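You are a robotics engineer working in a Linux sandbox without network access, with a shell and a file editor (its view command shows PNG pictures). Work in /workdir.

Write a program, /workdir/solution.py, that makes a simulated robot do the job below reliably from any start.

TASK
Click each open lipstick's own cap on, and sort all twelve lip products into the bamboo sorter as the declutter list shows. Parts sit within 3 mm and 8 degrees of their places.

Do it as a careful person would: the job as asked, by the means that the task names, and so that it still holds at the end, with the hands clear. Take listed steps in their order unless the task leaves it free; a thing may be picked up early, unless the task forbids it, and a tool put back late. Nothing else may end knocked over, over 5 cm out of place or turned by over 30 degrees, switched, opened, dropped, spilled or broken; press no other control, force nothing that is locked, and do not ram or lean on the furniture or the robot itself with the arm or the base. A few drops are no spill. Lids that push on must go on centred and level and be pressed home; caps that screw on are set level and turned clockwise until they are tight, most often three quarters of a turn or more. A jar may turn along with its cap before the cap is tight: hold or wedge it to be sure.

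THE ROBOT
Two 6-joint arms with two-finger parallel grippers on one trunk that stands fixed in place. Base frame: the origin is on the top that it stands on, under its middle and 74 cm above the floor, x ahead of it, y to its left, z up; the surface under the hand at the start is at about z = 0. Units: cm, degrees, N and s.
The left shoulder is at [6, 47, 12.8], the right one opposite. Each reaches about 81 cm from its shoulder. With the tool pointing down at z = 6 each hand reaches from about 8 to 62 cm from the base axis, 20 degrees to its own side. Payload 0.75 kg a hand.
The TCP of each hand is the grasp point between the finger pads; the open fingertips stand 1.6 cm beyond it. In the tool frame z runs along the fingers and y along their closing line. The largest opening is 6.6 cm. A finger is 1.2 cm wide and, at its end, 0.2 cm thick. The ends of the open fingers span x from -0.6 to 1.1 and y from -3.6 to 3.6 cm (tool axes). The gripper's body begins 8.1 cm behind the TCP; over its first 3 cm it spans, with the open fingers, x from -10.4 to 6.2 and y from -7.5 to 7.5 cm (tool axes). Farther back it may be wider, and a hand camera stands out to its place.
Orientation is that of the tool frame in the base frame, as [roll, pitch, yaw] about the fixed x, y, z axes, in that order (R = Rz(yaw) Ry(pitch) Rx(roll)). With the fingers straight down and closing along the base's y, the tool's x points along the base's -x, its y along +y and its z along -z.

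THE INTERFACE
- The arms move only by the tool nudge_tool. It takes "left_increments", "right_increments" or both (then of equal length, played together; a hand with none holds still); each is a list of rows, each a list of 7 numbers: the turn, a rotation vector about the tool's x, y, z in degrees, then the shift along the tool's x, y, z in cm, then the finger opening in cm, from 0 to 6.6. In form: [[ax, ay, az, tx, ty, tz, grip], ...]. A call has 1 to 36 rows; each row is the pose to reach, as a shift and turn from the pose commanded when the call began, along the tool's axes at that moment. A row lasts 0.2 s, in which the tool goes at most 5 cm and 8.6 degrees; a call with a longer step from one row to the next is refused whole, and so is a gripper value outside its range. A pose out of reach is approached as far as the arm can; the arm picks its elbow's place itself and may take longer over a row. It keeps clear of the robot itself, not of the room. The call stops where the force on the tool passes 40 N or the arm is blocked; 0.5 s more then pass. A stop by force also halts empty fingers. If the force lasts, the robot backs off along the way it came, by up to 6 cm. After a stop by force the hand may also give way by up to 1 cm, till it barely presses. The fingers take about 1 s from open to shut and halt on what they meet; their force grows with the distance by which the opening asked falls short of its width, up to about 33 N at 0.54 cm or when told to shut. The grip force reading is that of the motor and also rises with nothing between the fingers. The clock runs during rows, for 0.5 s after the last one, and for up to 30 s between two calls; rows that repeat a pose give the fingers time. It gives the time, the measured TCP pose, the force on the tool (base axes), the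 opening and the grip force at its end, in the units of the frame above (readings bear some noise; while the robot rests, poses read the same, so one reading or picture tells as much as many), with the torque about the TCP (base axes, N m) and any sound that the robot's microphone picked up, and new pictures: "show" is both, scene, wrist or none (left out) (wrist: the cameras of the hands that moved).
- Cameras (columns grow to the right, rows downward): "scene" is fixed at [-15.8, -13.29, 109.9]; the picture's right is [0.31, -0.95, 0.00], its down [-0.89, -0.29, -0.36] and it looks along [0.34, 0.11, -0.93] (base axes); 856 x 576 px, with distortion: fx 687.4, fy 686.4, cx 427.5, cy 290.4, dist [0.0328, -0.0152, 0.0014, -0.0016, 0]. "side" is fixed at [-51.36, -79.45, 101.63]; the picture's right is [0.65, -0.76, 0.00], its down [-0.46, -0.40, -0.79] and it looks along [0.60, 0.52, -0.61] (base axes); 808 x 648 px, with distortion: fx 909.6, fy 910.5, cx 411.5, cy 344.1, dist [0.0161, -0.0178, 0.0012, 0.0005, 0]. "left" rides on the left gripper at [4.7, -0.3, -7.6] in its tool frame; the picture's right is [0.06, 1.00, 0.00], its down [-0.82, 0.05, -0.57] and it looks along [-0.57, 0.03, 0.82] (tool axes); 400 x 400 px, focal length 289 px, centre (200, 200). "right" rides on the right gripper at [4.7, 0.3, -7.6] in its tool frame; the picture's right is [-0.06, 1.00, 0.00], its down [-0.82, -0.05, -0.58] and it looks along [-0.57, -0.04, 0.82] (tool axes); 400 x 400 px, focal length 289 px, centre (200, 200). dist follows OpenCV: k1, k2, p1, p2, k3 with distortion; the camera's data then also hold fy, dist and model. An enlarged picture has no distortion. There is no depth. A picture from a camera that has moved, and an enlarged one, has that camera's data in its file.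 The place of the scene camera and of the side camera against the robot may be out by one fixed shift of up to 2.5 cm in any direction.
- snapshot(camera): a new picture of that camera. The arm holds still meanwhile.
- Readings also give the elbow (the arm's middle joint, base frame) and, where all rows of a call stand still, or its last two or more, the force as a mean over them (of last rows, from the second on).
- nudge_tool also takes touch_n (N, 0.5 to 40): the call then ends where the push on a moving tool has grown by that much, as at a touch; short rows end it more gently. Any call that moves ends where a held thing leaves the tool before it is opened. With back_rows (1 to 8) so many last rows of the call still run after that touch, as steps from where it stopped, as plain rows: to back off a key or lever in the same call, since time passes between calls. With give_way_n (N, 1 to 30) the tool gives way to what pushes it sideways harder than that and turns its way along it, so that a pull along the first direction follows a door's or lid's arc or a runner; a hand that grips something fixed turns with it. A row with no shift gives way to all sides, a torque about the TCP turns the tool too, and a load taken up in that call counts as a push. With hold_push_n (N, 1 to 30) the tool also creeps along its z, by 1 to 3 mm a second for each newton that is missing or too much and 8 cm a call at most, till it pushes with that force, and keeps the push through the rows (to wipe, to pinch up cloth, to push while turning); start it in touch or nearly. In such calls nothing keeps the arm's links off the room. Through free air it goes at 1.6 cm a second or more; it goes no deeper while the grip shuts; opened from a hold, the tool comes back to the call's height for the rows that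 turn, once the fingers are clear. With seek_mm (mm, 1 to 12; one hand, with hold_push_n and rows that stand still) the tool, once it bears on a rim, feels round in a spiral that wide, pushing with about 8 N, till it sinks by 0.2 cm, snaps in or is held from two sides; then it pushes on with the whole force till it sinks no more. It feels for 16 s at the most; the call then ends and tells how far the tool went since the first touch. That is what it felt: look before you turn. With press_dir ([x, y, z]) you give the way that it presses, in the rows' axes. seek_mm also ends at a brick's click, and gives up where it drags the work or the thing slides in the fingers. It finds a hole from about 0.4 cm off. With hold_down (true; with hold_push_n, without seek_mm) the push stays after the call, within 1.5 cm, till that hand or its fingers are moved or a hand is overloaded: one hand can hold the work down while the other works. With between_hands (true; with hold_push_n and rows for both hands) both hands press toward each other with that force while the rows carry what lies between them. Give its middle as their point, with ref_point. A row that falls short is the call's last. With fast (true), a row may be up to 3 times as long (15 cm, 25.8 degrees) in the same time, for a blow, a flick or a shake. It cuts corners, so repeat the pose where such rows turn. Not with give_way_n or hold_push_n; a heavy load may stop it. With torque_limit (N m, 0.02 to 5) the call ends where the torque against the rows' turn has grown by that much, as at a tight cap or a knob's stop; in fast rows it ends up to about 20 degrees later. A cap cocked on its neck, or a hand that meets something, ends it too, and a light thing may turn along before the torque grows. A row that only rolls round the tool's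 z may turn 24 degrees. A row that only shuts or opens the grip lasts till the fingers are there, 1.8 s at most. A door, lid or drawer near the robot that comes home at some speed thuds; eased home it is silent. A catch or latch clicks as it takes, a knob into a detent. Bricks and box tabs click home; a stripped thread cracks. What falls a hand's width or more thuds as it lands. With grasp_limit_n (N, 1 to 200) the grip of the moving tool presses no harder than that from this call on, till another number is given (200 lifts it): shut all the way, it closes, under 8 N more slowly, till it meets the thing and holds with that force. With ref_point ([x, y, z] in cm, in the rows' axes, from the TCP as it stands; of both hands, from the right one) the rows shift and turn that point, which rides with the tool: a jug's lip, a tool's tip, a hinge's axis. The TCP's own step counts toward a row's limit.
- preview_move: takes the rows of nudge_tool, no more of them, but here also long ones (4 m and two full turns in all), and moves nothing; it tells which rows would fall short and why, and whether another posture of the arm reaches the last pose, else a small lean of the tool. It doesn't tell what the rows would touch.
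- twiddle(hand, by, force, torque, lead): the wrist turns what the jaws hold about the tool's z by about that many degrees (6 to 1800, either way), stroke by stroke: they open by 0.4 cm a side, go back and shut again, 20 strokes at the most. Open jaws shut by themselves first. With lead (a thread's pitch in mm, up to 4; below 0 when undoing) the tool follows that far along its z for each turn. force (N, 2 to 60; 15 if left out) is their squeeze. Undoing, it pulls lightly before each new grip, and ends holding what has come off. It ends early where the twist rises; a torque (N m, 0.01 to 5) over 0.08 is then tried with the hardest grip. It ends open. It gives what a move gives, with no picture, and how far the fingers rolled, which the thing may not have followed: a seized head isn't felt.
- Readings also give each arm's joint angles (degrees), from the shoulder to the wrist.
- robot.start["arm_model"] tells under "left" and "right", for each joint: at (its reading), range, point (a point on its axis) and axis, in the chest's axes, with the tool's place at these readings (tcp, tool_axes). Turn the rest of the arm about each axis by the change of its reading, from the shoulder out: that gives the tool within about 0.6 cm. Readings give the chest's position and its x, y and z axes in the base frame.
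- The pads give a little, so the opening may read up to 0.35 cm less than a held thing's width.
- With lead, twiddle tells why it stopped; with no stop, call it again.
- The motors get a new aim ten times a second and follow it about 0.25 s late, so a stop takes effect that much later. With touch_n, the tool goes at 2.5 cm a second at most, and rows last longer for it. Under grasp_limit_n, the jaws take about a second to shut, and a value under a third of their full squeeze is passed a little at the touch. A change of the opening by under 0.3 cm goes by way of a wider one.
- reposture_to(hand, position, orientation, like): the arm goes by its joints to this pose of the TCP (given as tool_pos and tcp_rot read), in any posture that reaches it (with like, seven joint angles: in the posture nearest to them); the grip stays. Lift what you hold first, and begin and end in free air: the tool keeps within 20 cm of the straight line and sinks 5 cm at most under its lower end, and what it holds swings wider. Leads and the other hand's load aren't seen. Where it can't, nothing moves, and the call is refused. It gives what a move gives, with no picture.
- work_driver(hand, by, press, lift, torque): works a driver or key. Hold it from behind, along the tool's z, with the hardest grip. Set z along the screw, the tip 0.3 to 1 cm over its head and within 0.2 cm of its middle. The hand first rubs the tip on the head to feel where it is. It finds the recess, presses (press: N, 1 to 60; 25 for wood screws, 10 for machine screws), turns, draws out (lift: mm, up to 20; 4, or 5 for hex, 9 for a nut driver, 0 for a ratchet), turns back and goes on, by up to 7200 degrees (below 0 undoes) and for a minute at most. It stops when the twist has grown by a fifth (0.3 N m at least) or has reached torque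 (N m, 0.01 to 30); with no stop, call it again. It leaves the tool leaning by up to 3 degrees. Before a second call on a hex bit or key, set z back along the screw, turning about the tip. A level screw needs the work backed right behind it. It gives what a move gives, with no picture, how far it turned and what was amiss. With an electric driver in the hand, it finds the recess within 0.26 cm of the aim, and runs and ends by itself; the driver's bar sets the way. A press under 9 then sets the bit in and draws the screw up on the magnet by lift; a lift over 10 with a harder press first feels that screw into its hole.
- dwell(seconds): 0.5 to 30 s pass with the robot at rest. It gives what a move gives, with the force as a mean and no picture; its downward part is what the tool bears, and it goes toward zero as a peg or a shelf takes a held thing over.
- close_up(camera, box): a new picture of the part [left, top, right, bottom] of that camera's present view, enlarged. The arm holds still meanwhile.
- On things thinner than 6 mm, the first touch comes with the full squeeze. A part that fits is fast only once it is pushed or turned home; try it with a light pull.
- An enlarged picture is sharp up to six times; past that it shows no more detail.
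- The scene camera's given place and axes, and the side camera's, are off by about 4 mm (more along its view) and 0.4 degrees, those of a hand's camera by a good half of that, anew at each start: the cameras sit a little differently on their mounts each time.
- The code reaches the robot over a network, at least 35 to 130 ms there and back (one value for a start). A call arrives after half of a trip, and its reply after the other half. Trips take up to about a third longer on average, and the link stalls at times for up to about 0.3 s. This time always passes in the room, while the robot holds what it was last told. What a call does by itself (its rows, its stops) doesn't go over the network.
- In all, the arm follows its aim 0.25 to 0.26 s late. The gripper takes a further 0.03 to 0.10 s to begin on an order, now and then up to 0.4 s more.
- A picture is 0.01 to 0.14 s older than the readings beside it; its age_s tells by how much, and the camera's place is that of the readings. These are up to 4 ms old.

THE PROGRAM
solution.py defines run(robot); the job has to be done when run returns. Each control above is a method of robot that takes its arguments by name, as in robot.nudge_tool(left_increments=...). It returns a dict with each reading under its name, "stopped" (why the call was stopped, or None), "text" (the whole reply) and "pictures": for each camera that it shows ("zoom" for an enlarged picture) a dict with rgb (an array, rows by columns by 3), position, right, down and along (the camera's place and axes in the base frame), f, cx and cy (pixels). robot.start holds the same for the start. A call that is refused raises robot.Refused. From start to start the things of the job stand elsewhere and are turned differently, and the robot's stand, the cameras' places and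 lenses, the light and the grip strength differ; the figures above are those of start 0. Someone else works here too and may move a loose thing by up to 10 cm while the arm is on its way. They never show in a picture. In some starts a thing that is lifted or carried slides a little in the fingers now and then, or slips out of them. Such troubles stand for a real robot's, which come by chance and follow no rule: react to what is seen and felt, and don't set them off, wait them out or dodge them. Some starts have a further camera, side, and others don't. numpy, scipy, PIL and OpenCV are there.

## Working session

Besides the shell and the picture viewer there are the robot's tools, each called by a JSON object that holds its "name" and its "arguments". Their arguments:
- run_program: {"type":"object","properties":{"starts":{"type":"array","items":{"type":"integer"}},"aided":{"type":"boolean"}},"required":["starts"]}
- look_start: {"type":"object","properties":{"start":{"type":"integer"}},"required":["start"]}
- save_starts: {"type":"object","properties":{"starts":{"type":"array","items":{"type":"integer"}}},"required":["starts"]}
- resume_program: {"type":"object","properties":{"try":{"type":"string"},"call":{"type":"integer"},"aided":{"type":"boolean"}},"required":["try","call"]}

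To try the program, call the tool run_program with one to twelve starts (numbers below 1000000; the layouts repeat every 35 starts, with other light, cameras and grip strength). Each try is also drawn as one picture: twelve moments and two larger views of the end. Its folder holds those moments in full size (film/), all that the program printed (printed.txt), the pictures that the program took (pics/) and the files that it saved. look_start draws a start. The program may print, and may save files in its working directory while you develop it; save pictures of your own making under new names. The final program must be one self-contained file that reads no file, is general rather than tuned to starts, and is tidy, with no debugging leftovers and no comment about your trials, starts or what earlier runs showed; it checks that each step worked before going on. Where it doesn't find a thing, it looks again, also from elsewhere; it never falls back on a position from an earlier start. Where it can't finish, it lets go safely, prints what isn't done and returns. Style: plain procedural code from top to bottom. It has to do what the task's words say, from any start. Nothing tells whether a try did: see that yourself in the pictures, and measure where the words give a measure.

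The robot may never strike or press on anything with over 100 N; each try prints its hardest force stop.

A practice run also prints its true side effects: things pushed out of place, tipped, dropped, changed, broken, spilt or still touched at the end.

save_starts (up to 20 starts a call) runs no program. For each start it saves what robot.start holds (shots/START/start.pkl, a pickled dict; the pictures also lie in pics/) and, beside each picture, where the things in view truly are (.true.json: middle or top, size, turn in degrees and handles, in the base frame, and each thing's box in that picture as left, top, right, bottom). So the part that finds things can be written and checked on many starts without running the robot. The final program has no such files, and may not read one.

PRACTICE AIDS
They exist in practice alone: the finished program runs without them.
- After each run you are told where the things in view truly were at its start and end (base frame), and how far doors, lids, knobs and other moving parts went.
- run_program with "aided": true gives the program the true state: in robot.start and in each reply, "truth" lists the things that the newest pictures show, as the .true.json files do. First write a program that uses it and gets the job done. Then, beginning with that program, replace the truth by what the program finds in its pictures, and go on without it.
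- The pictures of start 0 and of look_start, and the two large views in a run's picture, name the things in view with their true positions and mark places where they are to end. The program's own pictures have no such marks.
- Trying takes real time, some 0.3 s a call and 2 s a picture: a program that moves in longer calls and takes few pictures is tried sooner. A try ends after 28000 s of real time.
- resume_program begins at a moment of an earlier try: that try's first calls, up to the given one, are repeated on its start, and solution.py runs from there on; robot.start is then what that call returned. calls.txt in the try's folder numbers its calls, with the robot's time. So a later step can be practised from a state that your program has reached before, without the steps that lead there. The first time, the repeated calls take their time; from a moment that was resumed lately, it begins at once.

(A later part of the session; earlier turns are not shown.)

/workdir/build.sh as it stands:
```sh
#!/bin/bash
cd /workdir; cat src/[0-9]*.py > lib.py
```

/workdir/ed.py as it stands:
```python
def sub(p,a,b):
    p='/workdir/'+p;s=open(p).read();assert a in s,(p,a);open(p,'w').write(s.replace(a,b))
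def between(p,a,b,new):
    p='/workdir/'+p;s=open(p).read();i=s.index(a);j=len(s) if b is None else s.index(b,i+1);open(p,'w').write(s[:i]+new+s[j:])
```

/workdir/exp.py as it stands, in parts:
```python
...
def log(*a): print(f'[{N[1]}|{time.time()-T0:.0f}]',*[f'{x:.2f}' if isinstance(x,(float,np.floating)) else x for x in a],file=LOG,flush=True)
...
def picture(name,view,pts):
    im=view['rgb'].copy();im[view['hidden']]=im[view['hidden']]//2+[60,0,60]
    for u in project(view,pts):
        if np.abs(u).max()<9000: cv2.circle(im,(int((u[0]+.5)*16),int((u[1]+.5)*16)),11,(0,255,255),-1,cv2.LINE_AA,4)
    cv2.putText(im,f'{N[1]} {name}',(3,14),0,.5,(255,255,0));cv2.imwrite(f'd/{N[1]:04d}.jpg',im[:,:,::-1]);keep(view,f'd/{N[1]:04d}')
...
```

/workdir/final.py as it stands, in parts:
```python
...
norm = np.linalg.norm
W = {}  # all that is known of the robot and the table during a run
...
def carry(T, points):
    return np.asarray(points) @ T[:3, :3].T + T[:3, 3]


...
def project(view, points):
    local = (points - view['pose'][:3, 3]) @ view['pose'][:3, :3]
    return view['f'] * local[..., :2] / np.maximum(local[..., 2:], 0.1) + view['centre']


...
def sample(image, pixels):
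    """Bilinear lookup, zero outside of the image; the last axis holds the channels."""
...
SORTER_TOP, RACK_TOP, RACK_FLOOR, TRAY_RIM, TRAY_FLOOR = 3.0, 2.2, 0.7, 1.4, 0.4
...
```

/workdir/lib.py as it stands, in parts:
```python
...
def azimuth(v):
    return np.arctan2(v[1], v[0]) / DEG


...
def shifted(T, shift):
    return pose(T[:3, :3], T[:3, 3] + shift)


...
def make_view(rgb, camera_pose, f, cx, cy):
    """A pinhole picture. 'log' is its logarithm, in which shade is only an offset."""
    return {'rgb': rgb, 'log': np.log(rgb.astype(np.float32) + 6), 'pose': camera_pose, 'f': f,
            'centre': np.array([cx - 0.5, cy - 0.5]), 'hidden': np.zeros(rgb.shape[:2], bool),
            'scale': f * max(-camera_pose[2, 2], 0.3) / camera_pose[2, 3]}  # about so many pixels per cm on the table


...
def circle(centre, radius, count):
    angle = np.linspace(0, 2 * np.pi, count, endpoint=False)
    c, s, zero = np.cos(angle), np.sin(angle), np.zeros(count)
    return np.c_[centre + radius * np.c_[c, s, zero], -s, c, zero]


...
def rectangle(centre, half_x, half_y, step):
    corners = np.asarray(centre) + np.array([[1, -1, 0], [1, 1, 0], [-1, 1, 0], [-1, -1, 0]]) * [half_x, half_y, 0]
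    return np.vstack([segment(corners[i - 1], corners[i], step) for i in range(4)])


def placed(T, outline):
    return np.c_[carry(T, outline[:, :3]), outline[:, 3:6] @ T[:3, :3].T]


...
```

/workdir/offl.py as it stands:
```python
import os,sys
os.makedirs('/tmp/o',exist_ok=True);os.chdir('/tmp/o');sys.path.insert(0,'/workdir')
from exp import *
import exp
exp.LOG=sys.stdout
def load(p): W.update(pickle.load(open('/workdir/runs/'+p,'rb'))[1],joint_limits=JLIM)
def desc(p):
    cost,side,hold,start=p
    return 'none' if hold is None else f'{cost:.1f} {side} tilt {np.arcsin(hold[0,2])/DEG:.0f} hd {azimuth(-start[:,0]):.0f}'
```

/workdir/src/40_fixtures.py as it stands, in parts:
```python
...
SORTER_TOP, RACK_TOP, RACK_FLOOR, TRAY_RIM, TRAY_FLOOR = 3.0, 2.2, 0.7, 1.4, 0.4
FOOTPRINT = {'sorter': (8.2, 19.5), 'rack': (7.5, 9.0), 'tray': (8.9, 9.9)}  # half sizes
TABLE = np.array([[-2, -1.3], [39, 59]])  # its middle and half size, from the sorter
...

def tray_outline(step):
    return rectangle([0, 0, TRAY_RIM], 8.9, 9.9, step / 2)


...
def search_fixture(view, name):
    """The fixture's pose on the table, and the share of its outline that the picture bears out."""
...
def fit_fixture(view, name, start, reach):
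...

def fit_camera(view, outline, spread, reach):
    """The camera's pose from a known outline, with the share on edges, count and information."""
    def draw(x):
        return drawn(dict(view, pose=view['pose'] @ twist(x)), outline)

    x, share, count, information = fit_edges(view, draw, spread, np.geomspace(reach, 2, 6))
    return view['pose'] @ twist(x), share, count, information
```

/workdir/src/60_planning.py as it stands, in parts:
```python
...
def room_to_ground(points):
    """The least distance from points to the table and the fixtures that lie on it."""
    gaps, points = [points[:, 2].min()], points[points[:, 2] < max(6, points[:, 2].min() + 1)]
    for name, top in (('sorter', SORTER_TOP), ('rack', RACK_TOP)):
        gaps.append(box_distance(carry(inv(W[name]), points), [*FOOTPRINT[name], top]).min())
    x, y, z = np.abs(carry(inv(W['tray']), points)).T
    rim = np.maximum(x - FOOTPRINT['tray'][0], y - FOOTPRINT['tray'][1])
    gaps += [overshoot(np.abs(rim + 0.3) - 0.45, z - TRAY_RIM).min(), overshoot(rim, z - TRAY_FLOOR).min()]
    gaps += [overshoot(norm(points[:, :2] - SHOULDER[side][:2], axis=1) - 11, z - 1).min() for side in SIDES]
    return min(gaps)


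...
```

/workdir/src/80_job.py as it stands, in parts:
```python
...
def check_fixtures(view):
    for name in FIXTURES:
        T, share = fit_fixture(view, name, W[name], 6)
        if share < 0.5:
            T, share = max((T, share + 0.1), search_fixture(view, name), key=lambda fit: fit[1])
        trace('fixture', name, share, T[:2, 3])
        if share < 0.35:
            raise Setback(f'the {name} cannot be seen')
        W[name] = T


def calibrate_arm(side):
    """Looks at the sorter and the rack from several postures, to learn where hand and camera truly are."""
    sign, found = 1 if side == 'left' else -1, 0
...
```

View /workdir/v/a.png

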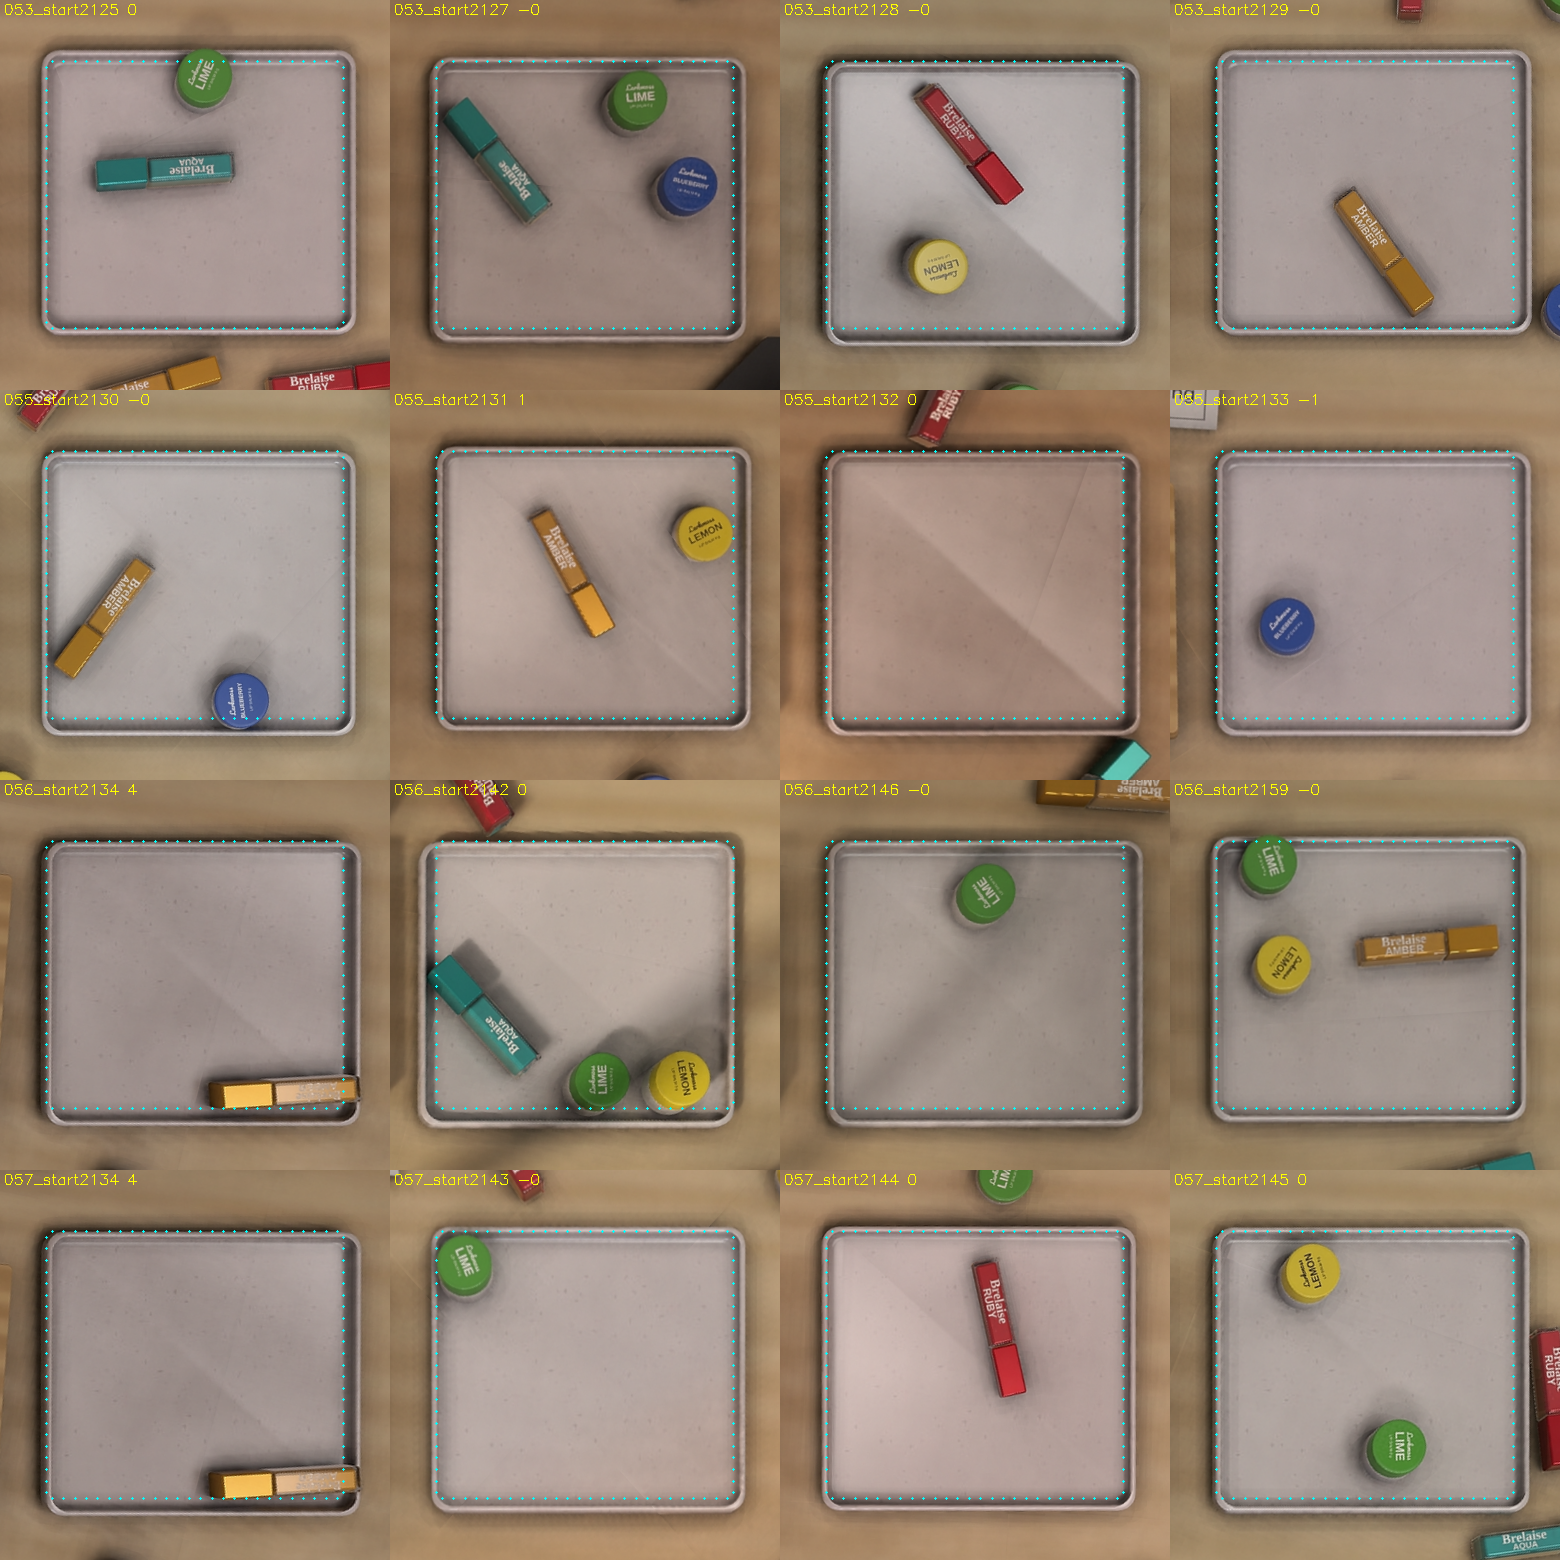

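```bash
cd /workdir && export OMP_NUM_THREADS=1 OPENBLAS_NUM_THREADS=1 && cp final.py v_e.py.bak && rm -rf src_e.bak && cp -r src src_e.bak && cat > /tmp/t3.py <<'E'
import sys; sys.path.insert(0,'/workdir')
from offl import *
import glob
from scipy.signal import find_peaks
for r in sorted(glob.glob('/workdir/runs/05[3567]_*')):
    sv=sorted(glob.glob(r+'/d/survey*.pkl'))
    st=sorted(glob.glob(r+'/s[0-9]*.pkl'),key=lambda f:int(os.path.basename(f)[1:-4]))
    if not sv or not st: continue
    load(os.path.relpath(st[0],'/workdir/runs'))
    v=pickle.load(open(sv[0],'rb'))
    g=np.arange(-13,13,1/30.)
    P=np.stack(np.meshgrid(g,g,TRAY_RIM,indexing='ij'),-1)[:,:,0]
    im=np.log(6+sample(v['rgb'].astype(np.float32),project(v,carry(W['tray'],P.reshape(-1,3)))).reshape(len(g),len(g),3))
    out=[]
    for ax in (0,1):
        m=np.abs(g)<7
        d=np.gradient(im,axis=ax)
        prof=np.median(d[:,m] if ax==0 else d[m].transpose(1,0,2),1)
        s=norm(prof,axis=1)*30
        pk,_=find_peaks(s,height=0.5,prominence=0.3)
        out.append(' '.join(f'{g[i]:.2f}({np.sign(prof[i].sum())*s[i]:.1f})' for i in pk))
    print(os.path.basename(r),'X',out[0],'\n              Y',out[1])
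E
python3 /tmp/t3.py
```

```text
053_start2125 X -10.20(-1.0) -9.70(-0.9) -9.30(6.3) -8.87(-6.5) -8.50(1.7) -8.00(0.8) 2.83(1.0) 8.70(2.5) 8.97(-2.0) 9.40(4.0) 9.53(-3.9) 9.70(-9.3) 9.93(1.7) 10.07(2.2) 10.67(1.4) 
              Y -11.50(-0.9) -11.00(-1.1) -10.70(7.9) -10.33(-5.8) -10.17(1.6) -9.90(2.2) 8.97(-0.7) 9.47(-1.1) 9.63(-0.7) 9.77(-1.0) 9.90(4.2) 10.27(-12.1) 10.63(3.0) 11.17(1.2)
053_start2127 X -10.73(-0.6) -10.20(-0.9) -10.00(-1.0) -9.77(4.7) -9.37(-6.0) -9.23(3.0) -8.90(1.0) 8.07(-0.6) 8.20(3.6) 8.37(-4.4) 8.63(-0.7) 8.93(5.3) 9.23(-5.6) 9.37(1.3) 9.63(1.0) 
              Y -10.70(5.5) -10.37(-5.5) -9.87(2.5) 9.27(-0.5) 9.73(-1.5) 9.87(4.8) 10.20(-4.8) 10.40(-9.1) 10.53(4.1)
053_start2128 X -11.20(-0.6) -10.60(-1.1) -10.17(-1.2) -10.03(6.7) -9.67(-7.4) -9.37(2.8) -9.07(1.9) 7.93(-0.8) 8.20(-4.7) 8.43(-2.2) 8.60(5.8) 8.73(-5.3) 8.93(-17.1) 9.13(4.0) 9.43(3.9) 10.07(1.2) 
              Y -12.20(-0.7) -11.53(-1.1) -10.97(6.1) -10.60(-6.4) -10.33(2.1) -9.93(5.7) 9.03(-1.4) 9.37(-1.5) 9.53(-1.0) 9.63(5.8) 9.80(-4.5) 9.97(-6.8) 10.20(-12.9) 10.30(4.7) 10.47(3.6) 12.30(-0.5)
053_start2129 X -10.27(-1.0) -9.70(-1.0) -9.30(5.2) -9.10(4.0) -9.00(-4.5) -8.87(-6.9) -8.77(1.8) -8.63(1.7) -8.50(1.4) -7.93(0.7) 8.70(3.4) 8.83(-2.6) 9.13(-1.6) 9.43(4.9) 9.57(-4.0) 9.70(-8.4) 9.83(1.4) 9.97(1.7) 10.13(1.9) 10.30(0.6) 10.73(0.9) 
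              Y -11.93(-1.2) -11.40(-1.3) -11.10(9.0) -10.73(-7.7) -10.57(2.3) -10.30(3.3) -9.80(0.6) 8.60(-0.7) 9.07(-0.8) 9.43(-1.8) 9.53(4.4) 9.90(-15.8) 10.13(3.4) 10.27(3.3) 10.80(1.1)
055_start2130 X -11.07(-0.6) -10.77(-0.9) -10.43(-0.6) -10.03(8.7) -9.80(-5.2) -9.67(-7.6) -9.53(1.7) -9.33(1.7) -8.87(1.2) 7.73(-0.5) 8.00(1.5) 8.13(-1.0) 8.27(-2.6) 8.40(-1.5) 8.63(3.6) 8.73(-4.5) 8.93(-12.2) 9.03(1.6) 9.33(2.1) 9.50(1.4) 9.70(1.8) 10.00(1.1) 
              Y -11.67(-0.5) -11.37(-1.2) -11.03(-0.7) -10.67(8.1) -10.30(-7.2) -10.17(3.1) -9.90(2.4) -9.57(0.7) 9.10(-0.9) 9.30(-1.1) 9.43(-1.3) 9.90(5.4) 10.27(-11.1) 10.37(1.6) 10.50(1.7) 10.80(1.1) 10.97(1.4) 11.30(0.5)
055_start2131 X -10.40(-0.6) -9.67(6.5) -9.33(-7.9) -9.17(3.1) -8.93(2.2) 8.40(0.6) 8.53(-3.3) 8.77(-1.8) 8.93(4.7) 9.10(-4.5) 9.27(-14.2) 9.43(3.8) 10.20(0.8) 10.43(0.6) 
              Y -11.17(-0.9) -11.03(6.1) -10.67(-7.1) -10.50(1.4) -10.20(2.7) 9.40(-3.5) 9.53(7.1) 9.93(-13.6) 10.07(3.6)
055_start2132 X -11.27(-0.5) -10.53(-1.1) -10.00(6.0) -9.67(-6.9) -9.40(2.4) 7.90(-0.6) 8.20(-2.5) 8.43(-1.0) 8.57(4.4) 8.93(-12.2) 9.10(2.9) 9.37(3.0) 10.13(1.0) 
              Y -11.57(-0.6) -10.97(5.4) -10.73(-4.4) -9.90(3.5) 9.43(-1.9) 9.57(5.9) 9.97(-4.1) 10.20(-4.1) 10.67(2.3) 12.27(-0.5)
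055_start2133 X -11.07(-0.7) -10.33(-0.8) -10.03(6.4) -9.63(-6.0) -9.50(1.7) -9.37(1.7) -9.10(1.2) 7.93(2.3) 8.10(-2.6) 8.60(4.3) 8.93(-7.8) 9.23(2.1) 
              Y -11.57(-0.7) -11.33(-0.8) -11.03(6.4) -10.67(-6.8) -10.50(2.3) -10.30(2.5) 8.97(-1.0) 9.40(-1.1) 9.53(3.5) 9.93(-12.1) 10.17(3.4) 12.67(2.5)
056_start2134 X -10.60(-0.9) -10.37(-0.5) -10.03(6.8) -9.80(-7.2) -9.70(-7.7) -9.30(3.6) 8.20(-3.0) 8.43(-2.1) 8.57(4.8) 8.73(-4.5) 8.93(-17.4) 9.03(5.2) 9.20(4.9) 9.40(2.3) 9.93(0.9) 10.10(0.7) 
              Y -11.00(5.3) -10.70(-5.2) -10.33(1.6) -9.90(3.4) 9.23(-1.1) 9.47(-0.9) 9.60(4.2) 9.77(-4.5) 9.93(-4.9) 10.30(-9.9) 10.43(3.6) 10.60(4.5)
056_start2142 X -11.17(-0.6) -10.47(-1.1) -10.17(5.3) -9.67(-9.2) -9.53(2.5) -9.13(2.1) 7.90(1.9) 8.07(-1.4) 8.33(-0.8) 8.60(1.8) 8.93(-11.6) 9.17(1.8) 9.57(3.6) 
              Y -10.50(-2.2) -9.93(9.2) -9.60(-2.9) -9.33(0.9) -8.87(0.7) 10.07(-3.9) 10.50(-1.7) 10.63(9.2) 11.17(-5.8) 11.47(1.5) 12.07(-1.3)
056_start2146 X -10.10(5.0) -9.63(-7.0) -9.50(3.1) -9.00(1.4) 7.97(3.2) 8.13(-3.8) 8.37(-0.8) 8.70(3.9) 8.97(-7.9) 9.13(1.8) 9.80(1.3) 
              Y -11.70(-0.7) -11.17(5.9) -10.80(-4.1) -10.30(2.0) 8.97(-1.0) 9.30(-1.3) 9.43(5.2) 9.80(-4.4) 9.93(-5.9) 10.10(2.2)
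056_start2159 X -10.77(-0.7) -10.20(-0.9) -9.90(-1.2) -9.73(5.4) -9.37(-5.5) -9.20(2.3) -8.90(1.5) 0.63(-0.5) 8.27(2.7) 8.43(-3.7) 8.70(-1.3) 8.93(4.5) 9.23(-5.8) 9.40(1.3) 9.67(1.3) 10.23(0.5) 
              Y -11.67(-0.6) -11.10(-0.9) -10.70(5.0) -10.33(-7.4) -10.17(2.5) -9.87(3.1) 9.43(-1.2) 9.90(2.9) 10.20(-5.7) 10.37(-6.3) 10.67(3.2) 10.90(1.5) 11.27(0.8)
057_start2134 X -10.60(-0.9) -10.37(-0.5) -10.03(6.9) -9.80(-7.3) -9.70(-7.7) -9.30(3.6) 8.20(-3.1) 8.43(-2.1) 8.57(4.8) 8.73(-4.5) 8.93(-17.3) 9.03(5.2) 9.20(4.8) 9.40(2.3) 9.93(0.9) 10.10(0.7) 
              Y -11.37(-0.5) -11.00(5.3) -10.70(-5.2) -10.33(1.6) -9.90(3.4) 9.23(-1.1) 9.47(-0.9) 9.60(4.2) 9.77(-4.5) 9.93(-4.9) 10.30(-9.8) 10.43(3.6) 10.60(4.5)
057_start2143 X -10.77(-0.9) -9.80(4.3) -9.37(-4.5) -9.23(1.3) -8.90(1.1) -8.47(0.5) 8.20(1.9) 8.47(-2.9) 8.90(3.9) 9.23(-5.9) 9.67(1.0) 10.20(0.7) 
              Y -11.73(-0.6) -11.40(-1.1) -11.00(-1.0) -10.67(6.7) -10.27(-5.8) -10.13(1.5) -9.90(2.2) -9.43(0.5) 9.23(-0.6) 9.43(-0.6) 9.77(-1.4) 9.90(3.7) 10.27(-8.9) 10.63(1.6) 10.87(0.8) 11.13(0.6)
057_start2144 X -10.47(-0.9) -10.23(-0.5) -9.67(7.1) -9.30(-8.4) -9.17(2.4) -8.93(2.4) -8.50(0.8) 8.40(1.4) 8.53(-2.5) 8.77(-2.2) 8.93(4.9) 9.10(-5.6) 9.27(-14.9) 9.37(4.3) 9.67(2.2) 10.00(1.2) 10.40(0.8) 
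              Y -11.77(-0.5) -11.43(-0.7) -11.10(-0.6) -10.80(-1.0) -10.70(7.1) -10.33(-8.3) -10.17(3.3) -9.90(2.7) 9.43(-1.8) 9.77(-1.9) 9.90(4.9) 10.27(-10.6) 10.37(1.7) 10.63(2.3) 11.07(0.9) 11.37(0.5)
057_start2145 X -11.07(-0.7) -10.43(-1.2) -10.00(-1.3) -9.83(5.8) -9.67(3.8) -9.40(-6.2) -9.27(2.0) -9.13(1.5) -8.80(1.6) 8.10(-0.7) 8.20(3.1) 8.37(-4.2) 8.60(-1.1) 8.90(5.1) 9.03(-4.2) 9.20(-9.4) 9.33(1.9) 9.60(1.4) 9.77(1.6) 10.40(0.7) 
              Y -12.10(-1.1) -11.80(-0.6) -11.47(-0.7) -11.17(0.6) -10.93(16.7) -10.57(-6.7) -10.33(2.4) -9.97(2.6) 8.43(-0.5) 9.10(-1.4) 9.37(-0.8) 9.47(0.6) 9.67(2.9) 9.97(-6.8) 10.20(-9.3) 10.33(3.8) 10.67(2.9) 10.90(0.8) 12.40(-0.5)
```

```bash
cd /workdir && export OMP_NUM_THREADS=1 OPENBLAS_NUM_THREADS=1 && python3 - <<'E'
from ed import sub
sub('src/40_fixtures.py',"'tray': (8.9, 9.9)}","'tray': (9.5, 10.5)}")
sub('src/40_fixtures.py',"    return rectangle([0, 0, TRAY_RIM], 8.9, 9.9, step / 2)\n","    return np.vstack([rectangle([0, 0, TRAY_RIM], 9.5 - inset, 10.5 - inset, step) for inset in (0, 0.37)])\n")
sub('src/60_planning.py',"np.abs(rim + 0.3) - 0.45","np.abs(rim + 0.22) - 0.28")
E
./build.sh; sed -n 105,135p src/45_shapes.py; cat > /tmp/t2.py <<'E'
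import sys; sys.path.insert(0,'/workdir')
from offl import *
import glob
tiles=[]
for r in sorted(glob.glob('/workdir/runs/05[0123567]_*'))[-24:]:
    sv=sorted(glob.glob(r+'/d/survey*.pkl'))
    st=sorted(glob.glob(r+'/s[0-9]*.pkl'),key=lambda f:int(os.path.basename(f)[1:-4]))
    if not sv or not st: continue
    load(os.path.relpath(st[0],'/workdir/runs'))
    v=pickle.load(open(sv[0],'rb')); v['log']=np.log(v['rgb'].astype(np.float32)+6)
    k=6/v['scale']
    small=cv2.resize(v['rgb'],None,fx=k,fy=k,interpolation=cv2.INTER_AREA)
    c=make_view(small,v['pose'],v['f']*k,*((v['centre']+.5)*k))
    T0,s0=search_fixture(c,'tray')
    T,s=fit_fixture(v,'tray',T0,6)
    print(os.path.basename(r),round(s0,2),T0[:2,3],round(s,2),T[:2,3],round(azimuth(T[:3,0]),1))
    W['tray']=T
    g=np.arange(-12,12,1/13.)
    P=np.stack(np.meshgrid(-g,-g,TRAY_RIM,indexing='ij'),-1)[:,:,0]
    im=sample(v['rgb'].astype(np.float32),project(v,carry(W['tray'],P.reshape(-1,3)))).reshape(len(g),len(g),3).astype(np.uint8).copy()
    for p in tray_outline(1.5)[:,:3]:
        cv2.circle(im,(int((12-p[1])*13+.5),int((12-p[0])*13+.5)),1,(0,255,255),-1)
    cv2.putText(im,os.path.basename(r)+' %.0f'%azimuth(W['tray'][:3,0]),(3,14),0,.5,(255,255,0))
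    tiles.append(im)
while len(tiles)%6: tiles.append(0*tiles[0])
cv2.imwrite('/workdir/v/a.png',np.vstack([np.hstack(tiles[i:i+6]) for i in range(0,len(tiles),6)])[:,:,::-1])
E
python3 /tmp/t2.py
```

```text
    points = carry(T, points)
    shown = points[:, 2] > (ground(T[:3, 3]) if sunk(T) else -9)
    inside = shown & (least < -0.1)
    return points[inside & coloured], points[inside & ~coloured | shown & (least > 0.15) & (least < 0.5)]


def ground(points):
    """The height of the table, or of the fixture that stands there."""
    height = np.zeros(np.shape(points)[:-1])
    for name, top in (('tray', TRAY_FLOOR), ('rack', RACK_TOP), ('sorter', SORTER_TOP)):
        over = (np.abs(carry(inv(W[name]), points)[..., :2]) < FOOTPRINT[name]).all(-1)
        height = np.where(over, top, height)
    return height


def sunk(T):
    return upright(T) and T[2, 3] < ground(T[:3, 3]) - 0.45


def upright(T):
    return T[2, 2] > 0.8
051_start2115 0.96 [ 30.89 -35.23] 0.61 [ 30.85 -35.2 ] -0.2
051_start2120 0.91 [ 31.67 -36.43] 0.8 [ 31.6  -36.48] 0.8
051_start2122 0.85 [ 38.33 -29.56] 0.92 [ 38.29 -29.55] 1.4
051_start2123 0.85 [ 35.88 -35.75] 0.66 [ 35.83 -35.75] -0.0
052_start2115 0.96 [ 30.89 -35.22] 0.62 [ 30.85 -35.19] -0.1
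052_start2118 0.91 [ 36.87 -29.62] 0.72 [ 36.8  -29.62] -0.1
053_start2125 0.96 [ 35.76 -30.49] 0.85 [ 35.69 -30.52] 0.1
053_start2127 0.94 [ 25.24 -30.2 ] 0.71 [ 25.23 -30.22] 0.0
053_start2128 0.96 [ 35.8  -30.18] 0.64 [ 35.74 -30.1 ] -0.1
053_start2129 0.88 [ 35.29 -30.69] 0.88 [ 35.27 -30.71] 0.0
055_start2130 0.84 [ 35.29 -35.38] 0.84 [ 35.31 -35.42] -0.0
055_start2131 0.94 [ 35.7  -35.23] 0.6 [ 35.65 -35.27] 0.9
055_start2132 0.95 [ 35.8  -30.03] 0.65 [ 35.73 -29.91] -0.0
055_start2133 0.87 [ 35.34 -34.31] 0.78 [ 35.33 -34.34] -0.9
056_start2134 0.88 [ 36.79 -35.02] 0.71 [ 36.71 -34.91] 4.1
056_start2142 0.84 [ 35.24 -36.13] 0.74 [ 35.23 -36.03] -0.0
056_start2146 0.74 [ 35.31 -30.37] 0.82 [ 35.23 -30.29] 0.0
056_start2159 0.88 [ 35.31 -35.27] 0.82 [ 35.29 -35.31] -0.0
057_start2134 0.88 [ 36.79 -35.  ] 0.72 [ 36.72 -34.9 ] 4.1
057_start2143 0.89 [ 35.22 -30.4 ] 0.89 [ 35.22 -30.43] -0.0
057_start2144 0.96 [ 35.85 -30.32] 0.77 [ 35.8  -30.35] 0.0
057_start2145 0.8 [ 30.35 -35.18] 0.75 [ 30.24 -35.14] 0.0
```

View /workdir/v/a.png

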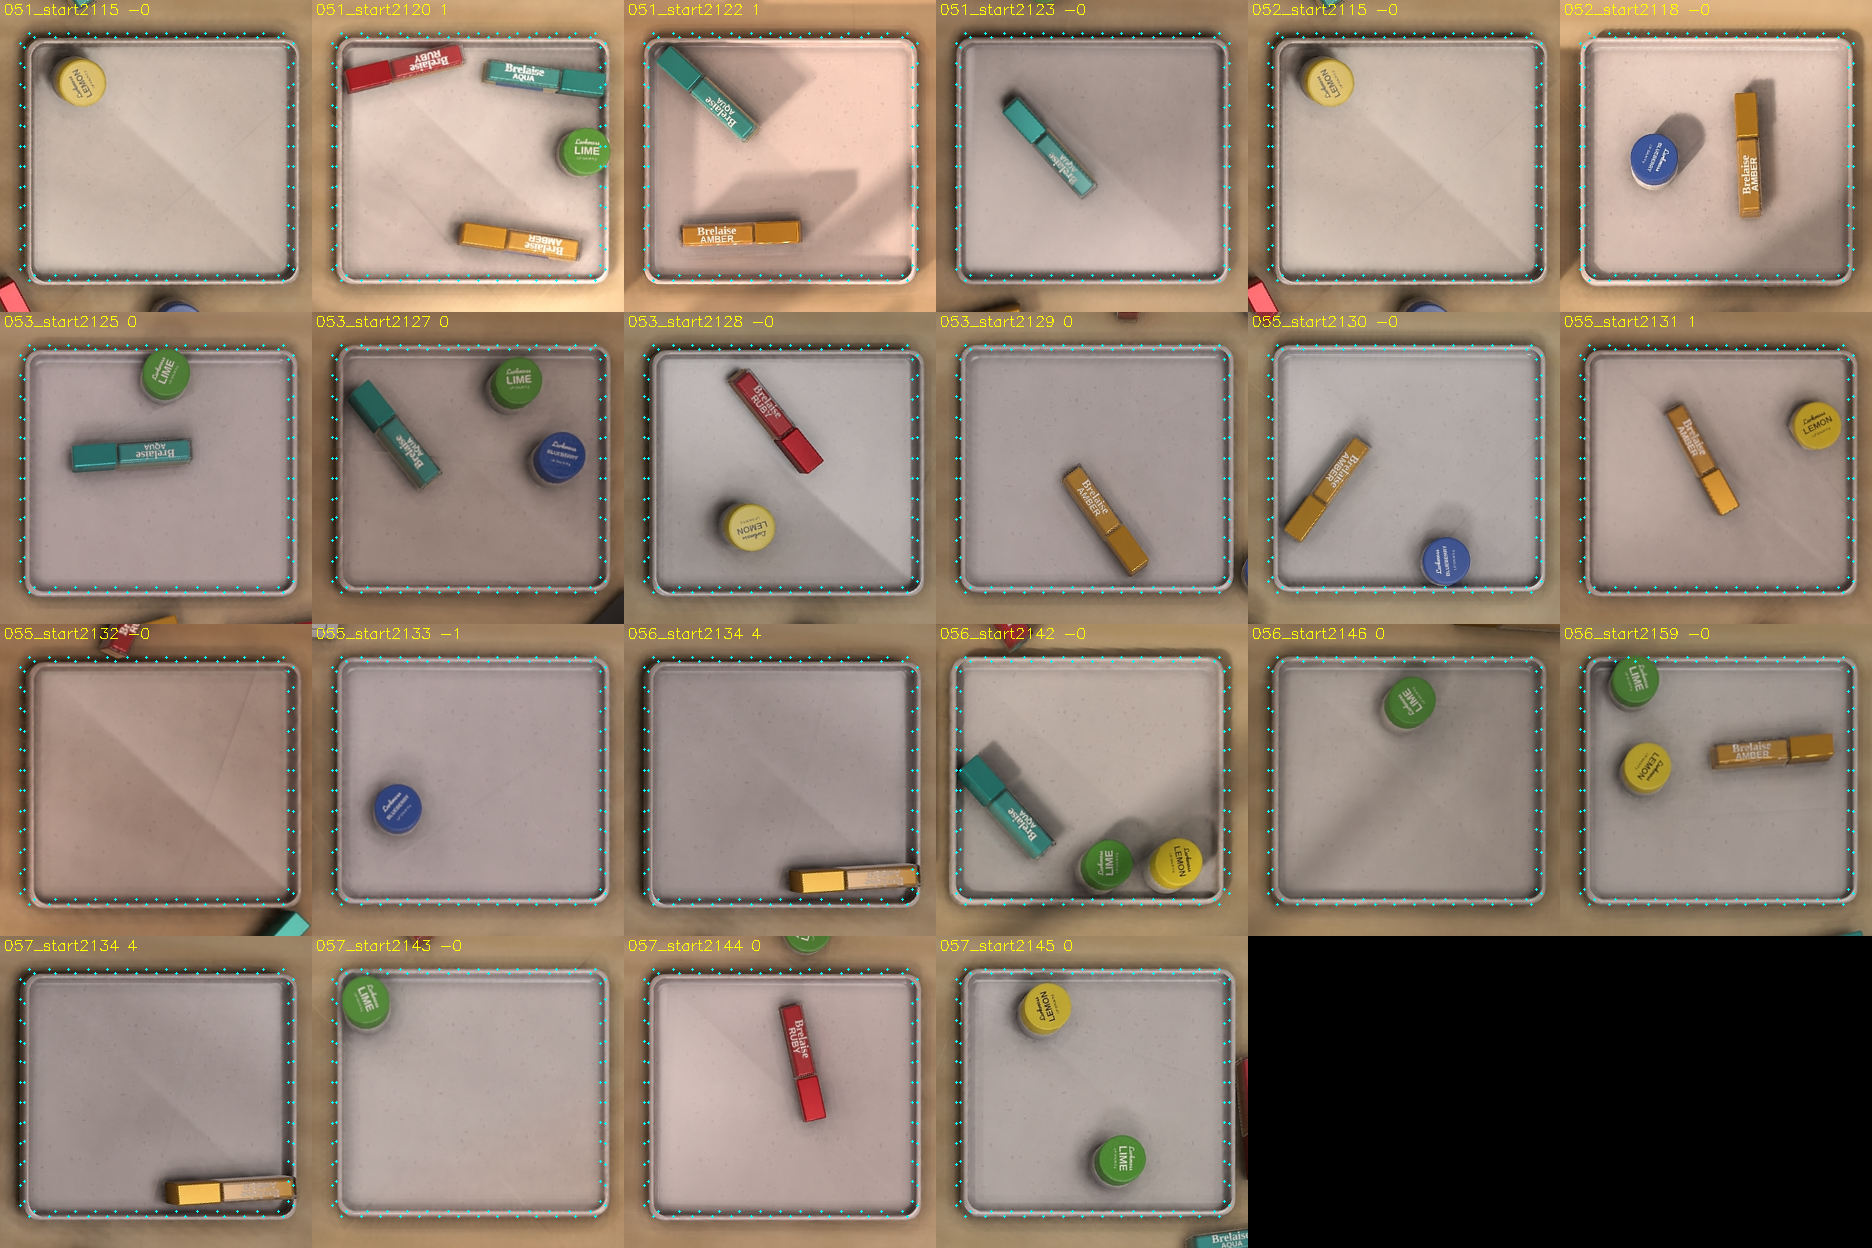

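```bash
cd /workdir && export OMP_NUM_THREADS=1 OPENBLAS_NUM_THREADS=1 && python3 - <<'E'
from ed import sub
sub('src/40_fixtures.py','''def tray_outline(step):
    return np.vstack([rectangle([0, 0, TRAY_RIM], 9.5 - inset, 10.5 - inset, step) for inset in (0, 0.37)])
''','''def tray_outline(step, insets=(0, 0.37)):
    return np.vstack([rectangle([0, 0, TRAY_RIM], 9.5 - inset, 10.5 - inset, step) for inset in insets])
''')
sub('src/40_fixtures.py','''def fit_camera(''','''def onto_rim(view, tray):
    """The tray's pose, shifted so that its rim lies on the bright ridge that it makes in the picture."""
    steps = np.arange(-0.8, 0.81, 0.05)
    shifts = np.stack(np.meshgrid(steps, steps, 0), -1).reshape(-1, 1, 3)
    rings = (placed(tray, tray_outline(0.5, [inset]))[:, :3] for inset in (-0.15, 0.18, 0.5))
    outside, top, inside = (sample(view['log'], project(view, ring + shifts)).mean((1, 2)) for ring in rings)
    return shifted(tray, shifts[(2 * top - outside - inside).argmax(), 0])


def fit_camera(''')
sub('src/80_job.py','''        W[name] = T


''','''        W[name] = T
    W['tray'] = onto_rim(view, W['tray'])


''')
sub('/tmp/t2.py',"    print(os.path","    T=onto_rim(v,T);T,s=fit_fixture(v,'tray',T,6);T=onto_rim(v,T)\n    print(os.path")
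E
./build.sh; python3 /tmp/t2.py
```

```text
051_start2115 0.96 [ 30.89 -35.23] 0.61 [ 30.85 -35.2 ] -0.2
051_start2120 0.91 [ 31.67 -36.43] 0.8 [ 31.6  -36.48] 0.8
051_start2122 0.85 [ 38.33 -29.56] 0.92 [ 38.29 -29.55] 1.4
051_start2123 0.85 [ 35.88 -35.75] 0.66 [ 35.83 -35.75] -0.0
052_start2115 0.96 [ 30.89 -35.22] 0.62 [ 30.85 -35.19] -0.1
052_start2118 0.91 [ 36.87 -29.62] 0.72 [ 36.8  -29.62] -0.1
053_start2125 0.96 [ 35.76 -30.49] 0.85 [ 35.69 -30.52] 0.1
053_start2127 0.94 [ 25.24 -30.2 ] 0.71 [ 25.23 -30.22] 0.0
053_start2128 0.96 [ 35.8  -30.18] 0.64 [ 35.74 -30.1 ] -0.1
053_start2129 0.88 [ 35.29 -30.69] 0.88 [ 35.27 -30.71] 0.0
055_start2130 0.84 [ 35.29 -35.38] 0.84 [ 35.31 -35.42] -0.0
055_start2131 0.94 [ 35.7  -35.23] 0.6 [ 35.65 -35.27] 0.9
055_start2132 0.95 [ 35.8  -30.03] 0.65 [ 35.73 -29.91] -0.0
055_start2133 0.87 [ 35.34 -34.31] 0.78 [ 35.33 -34.34] -0.9
056_start2134 0.88 [ 36.79 -35.02] 0.71 [ 36.71 -34.91] 4.1
056_start2142 0.84 [ 35.24 -36.13] 0.74 [ 35.23 -36.03] -0.0
056_start2146 0.74 [ 35.31 -30.37] 0.82 [ 35.23 -30.29] 0.0
056_start2159 0.88 [ 35.31 -35.27] 0.82 [ 35.29 -35.31] -0.0
057_start2134 0.88 [ 36.79 -35.  ] 0.72 [ 36.72 -34.9 ] 4.1
057_start2143 0.89 [ 35.22 -30.4 ] 0.89 [ 35.22 -30.43] -0.0
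057_start2144 0.96 [ 35.85 -30.32] 0.77 [ 35.8  -30.35] 0.0
057_start2145 0.8 [ 30.35 -35.18] 0.75 [ 30.24 -35.14] 0.0Traceback (most recent call last):
  File "<stdin>", line 25, in <module>
  File "/workdir/ed.py", line 2, in sub
    p='/workdir/'+p;s=open(p).read();assert a in s,(p,a);open(p,'w').write(s.replace(a,b))
                      ~~~~^^^
FileNotFoundError: [Errno 2] No such file or directory: '/workdir//tmp/t2.py'
```

View /workdir/v/a.png

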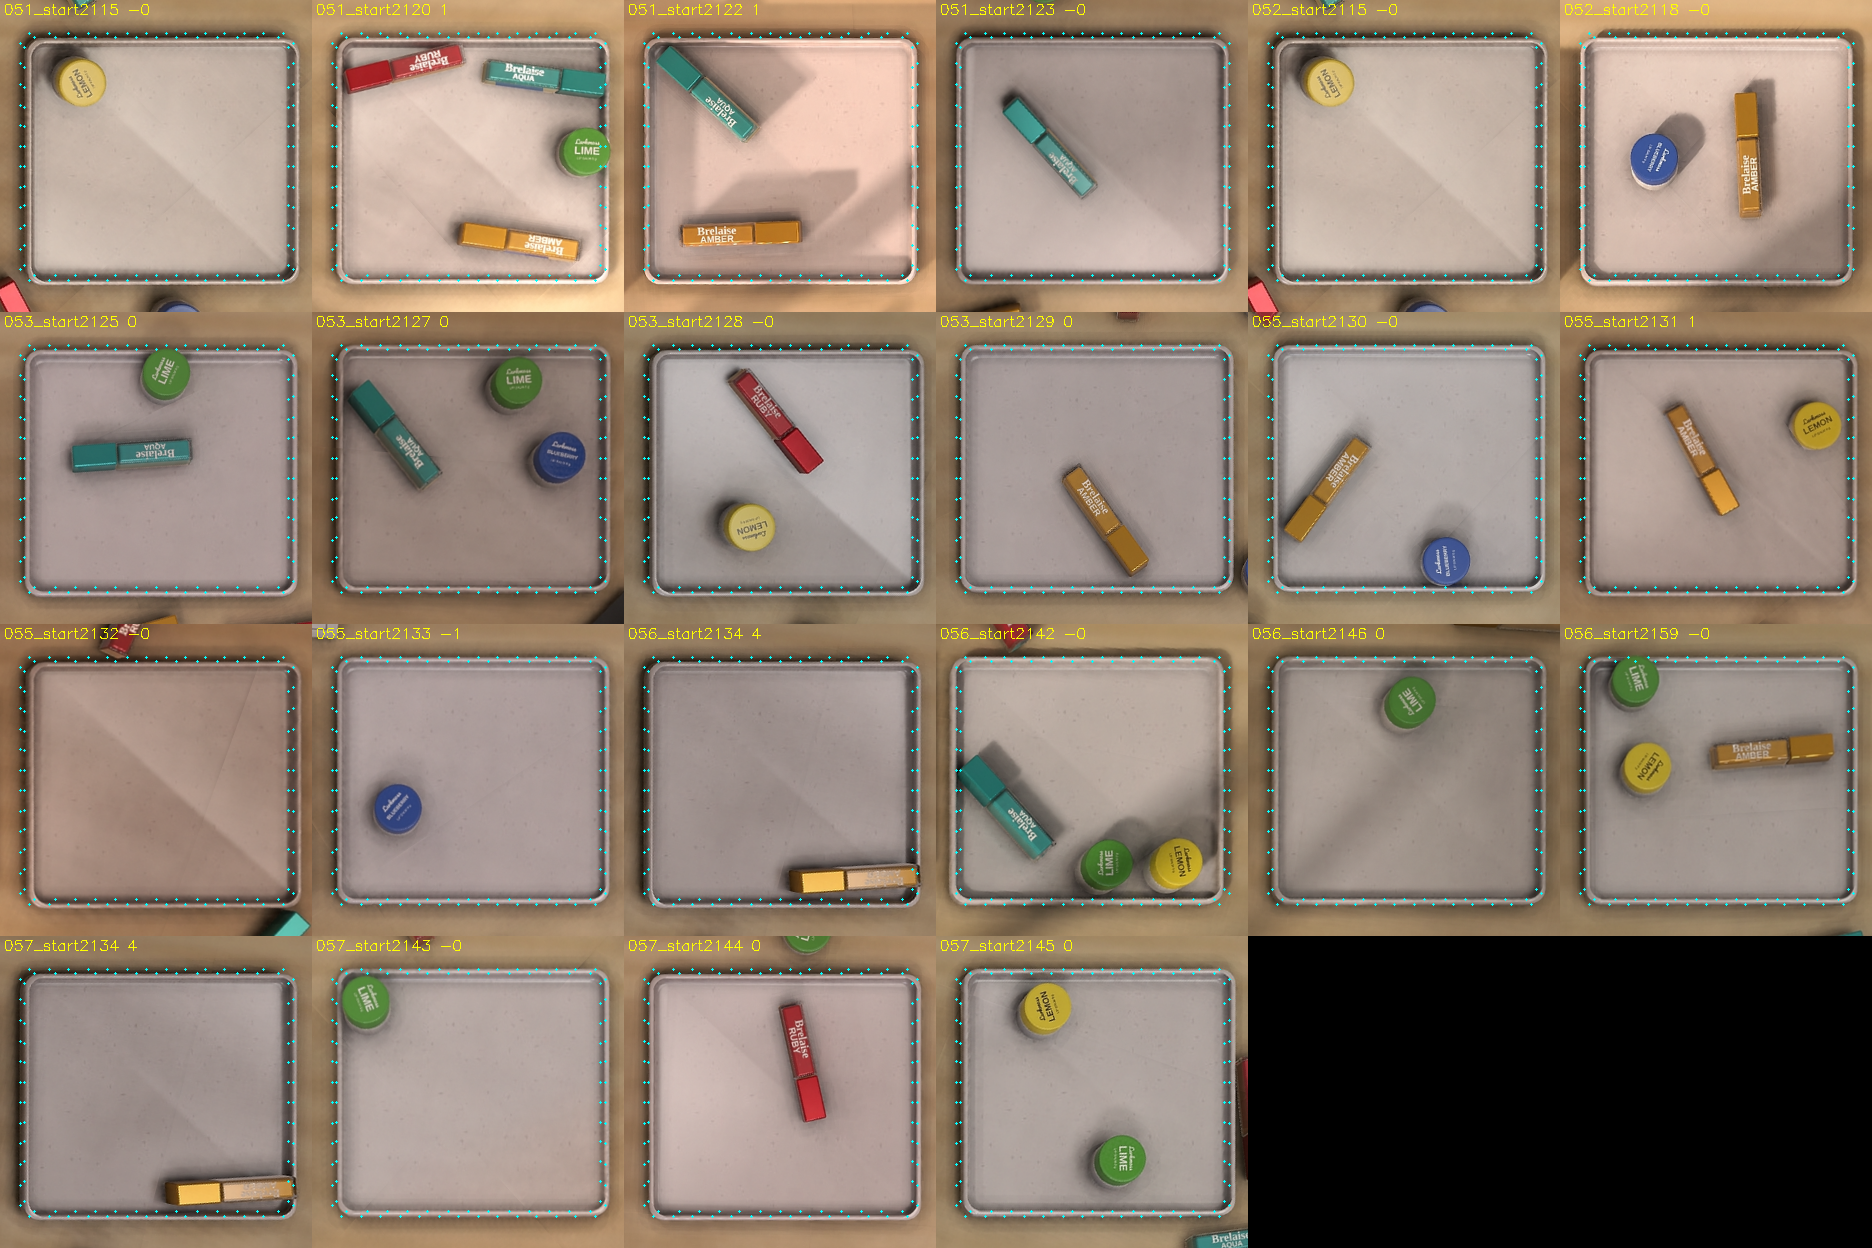

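```bash
cd /workdir && export OMP_NUM_THREADS=1 OPENBLAS_NUM_THREADS=1 && sed -i "s|^    print(os.path|    T=onto_rim(v,T);T,s=fit_fixture(v,'tray',T,6);T=onto_rim(v,T)\n    print(os.path|" /tmp/t2.py && grep -n "onto_rim" src/*.py && python3 /tmp/t2.py
```

```text
src/40_fixtures.py:111:def onto_rim(view, tray):
src/80_job.py:56:    W['tray'] = onto_rim(view, W['tray'])
051_start2115 0.96 [ 30.89 -35.23] 0.91 [ 30.41 -35.67] -0.0
051_start2120 0.91 [ 31.67 -36.43] 0.91 [ 31.22 -36.89] 0.7
051_start2122 0.85 [ 38.33 -29.56] 0.92 [ 37.87 -29.56] 1.3
051_start2123 0.85 [ 35.88 -35.75] 0.89 [ 35.42 -35.8 ] 0.0
052_start2115 0.96 [ 30.89 -35.22] 0.89 [ 30.41 -35.66] -0.0
052_start2118 0.91 [ 36.87 -29.62] 0.91 [ 36.42 -29.57] -0.2
053_start2125 0.96 [ 35.76 -30.49] 0.92 [ 35.28 -30.93] 0.1
053_start2127 0.94 [ 25.24 -30.2 ] 0.82 [ 25.23 -30.66] 0.0
053_start2128 0.96 [ 35.8  -30.18] 0.91 [ 35.33 -30.65] -0.0
053_start2129 0.88 [ 35.29 -30.69] 0.93 [ 35.23 -31.12] 0.0
055_start2130 0.84 [ 35.29 -35.38] 0.96 [ 35.26 -35.79] -0.0
055_start2131 0.94 [ 35.7  -35.23] 0.91 [ 35.24 -35.64] 0.9
055_start2132 0.95 [ 35.8  -30.03] 0.88 [ 35.33 -30.6 ] 0.0
055_start2133 0.87 [ 35.34 -34.31] 0.92 [ 35.27 -34.76] -1.0
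056_start2134 0.88 [ 36.79 -35.02] 0.9 [ 36.34 -35.33] 4.1
056_start2142 0.84 [ 35.24 -36.13] 0.9 [ 35.23 -35.63] -0.1
056_start2146 0.74 [ 35.31 -30.37] 0.92 [ 35.23 -30.68] -0.0
056_start2159 0.88 [ 35.31 -35.27] 0.9 [ 35.29 -35.69] -0.0
057_start2134 0.88 [ 36.79 -35.  ] 0.9 [ 36.34 -35.32] 4.1
057_start2143 0.89 [ 35.22 -30.4 ] 0.89 [ 35.21 -30.78] -0.1
057_start2144 0.96 [ 35.85 -30.32] 0.93 [ 35.39 -30.75] -0.0
057_start2145 0.8 [ 30.35 -35.18] 0.89 [ 30.24 -35.63] 0.0
```

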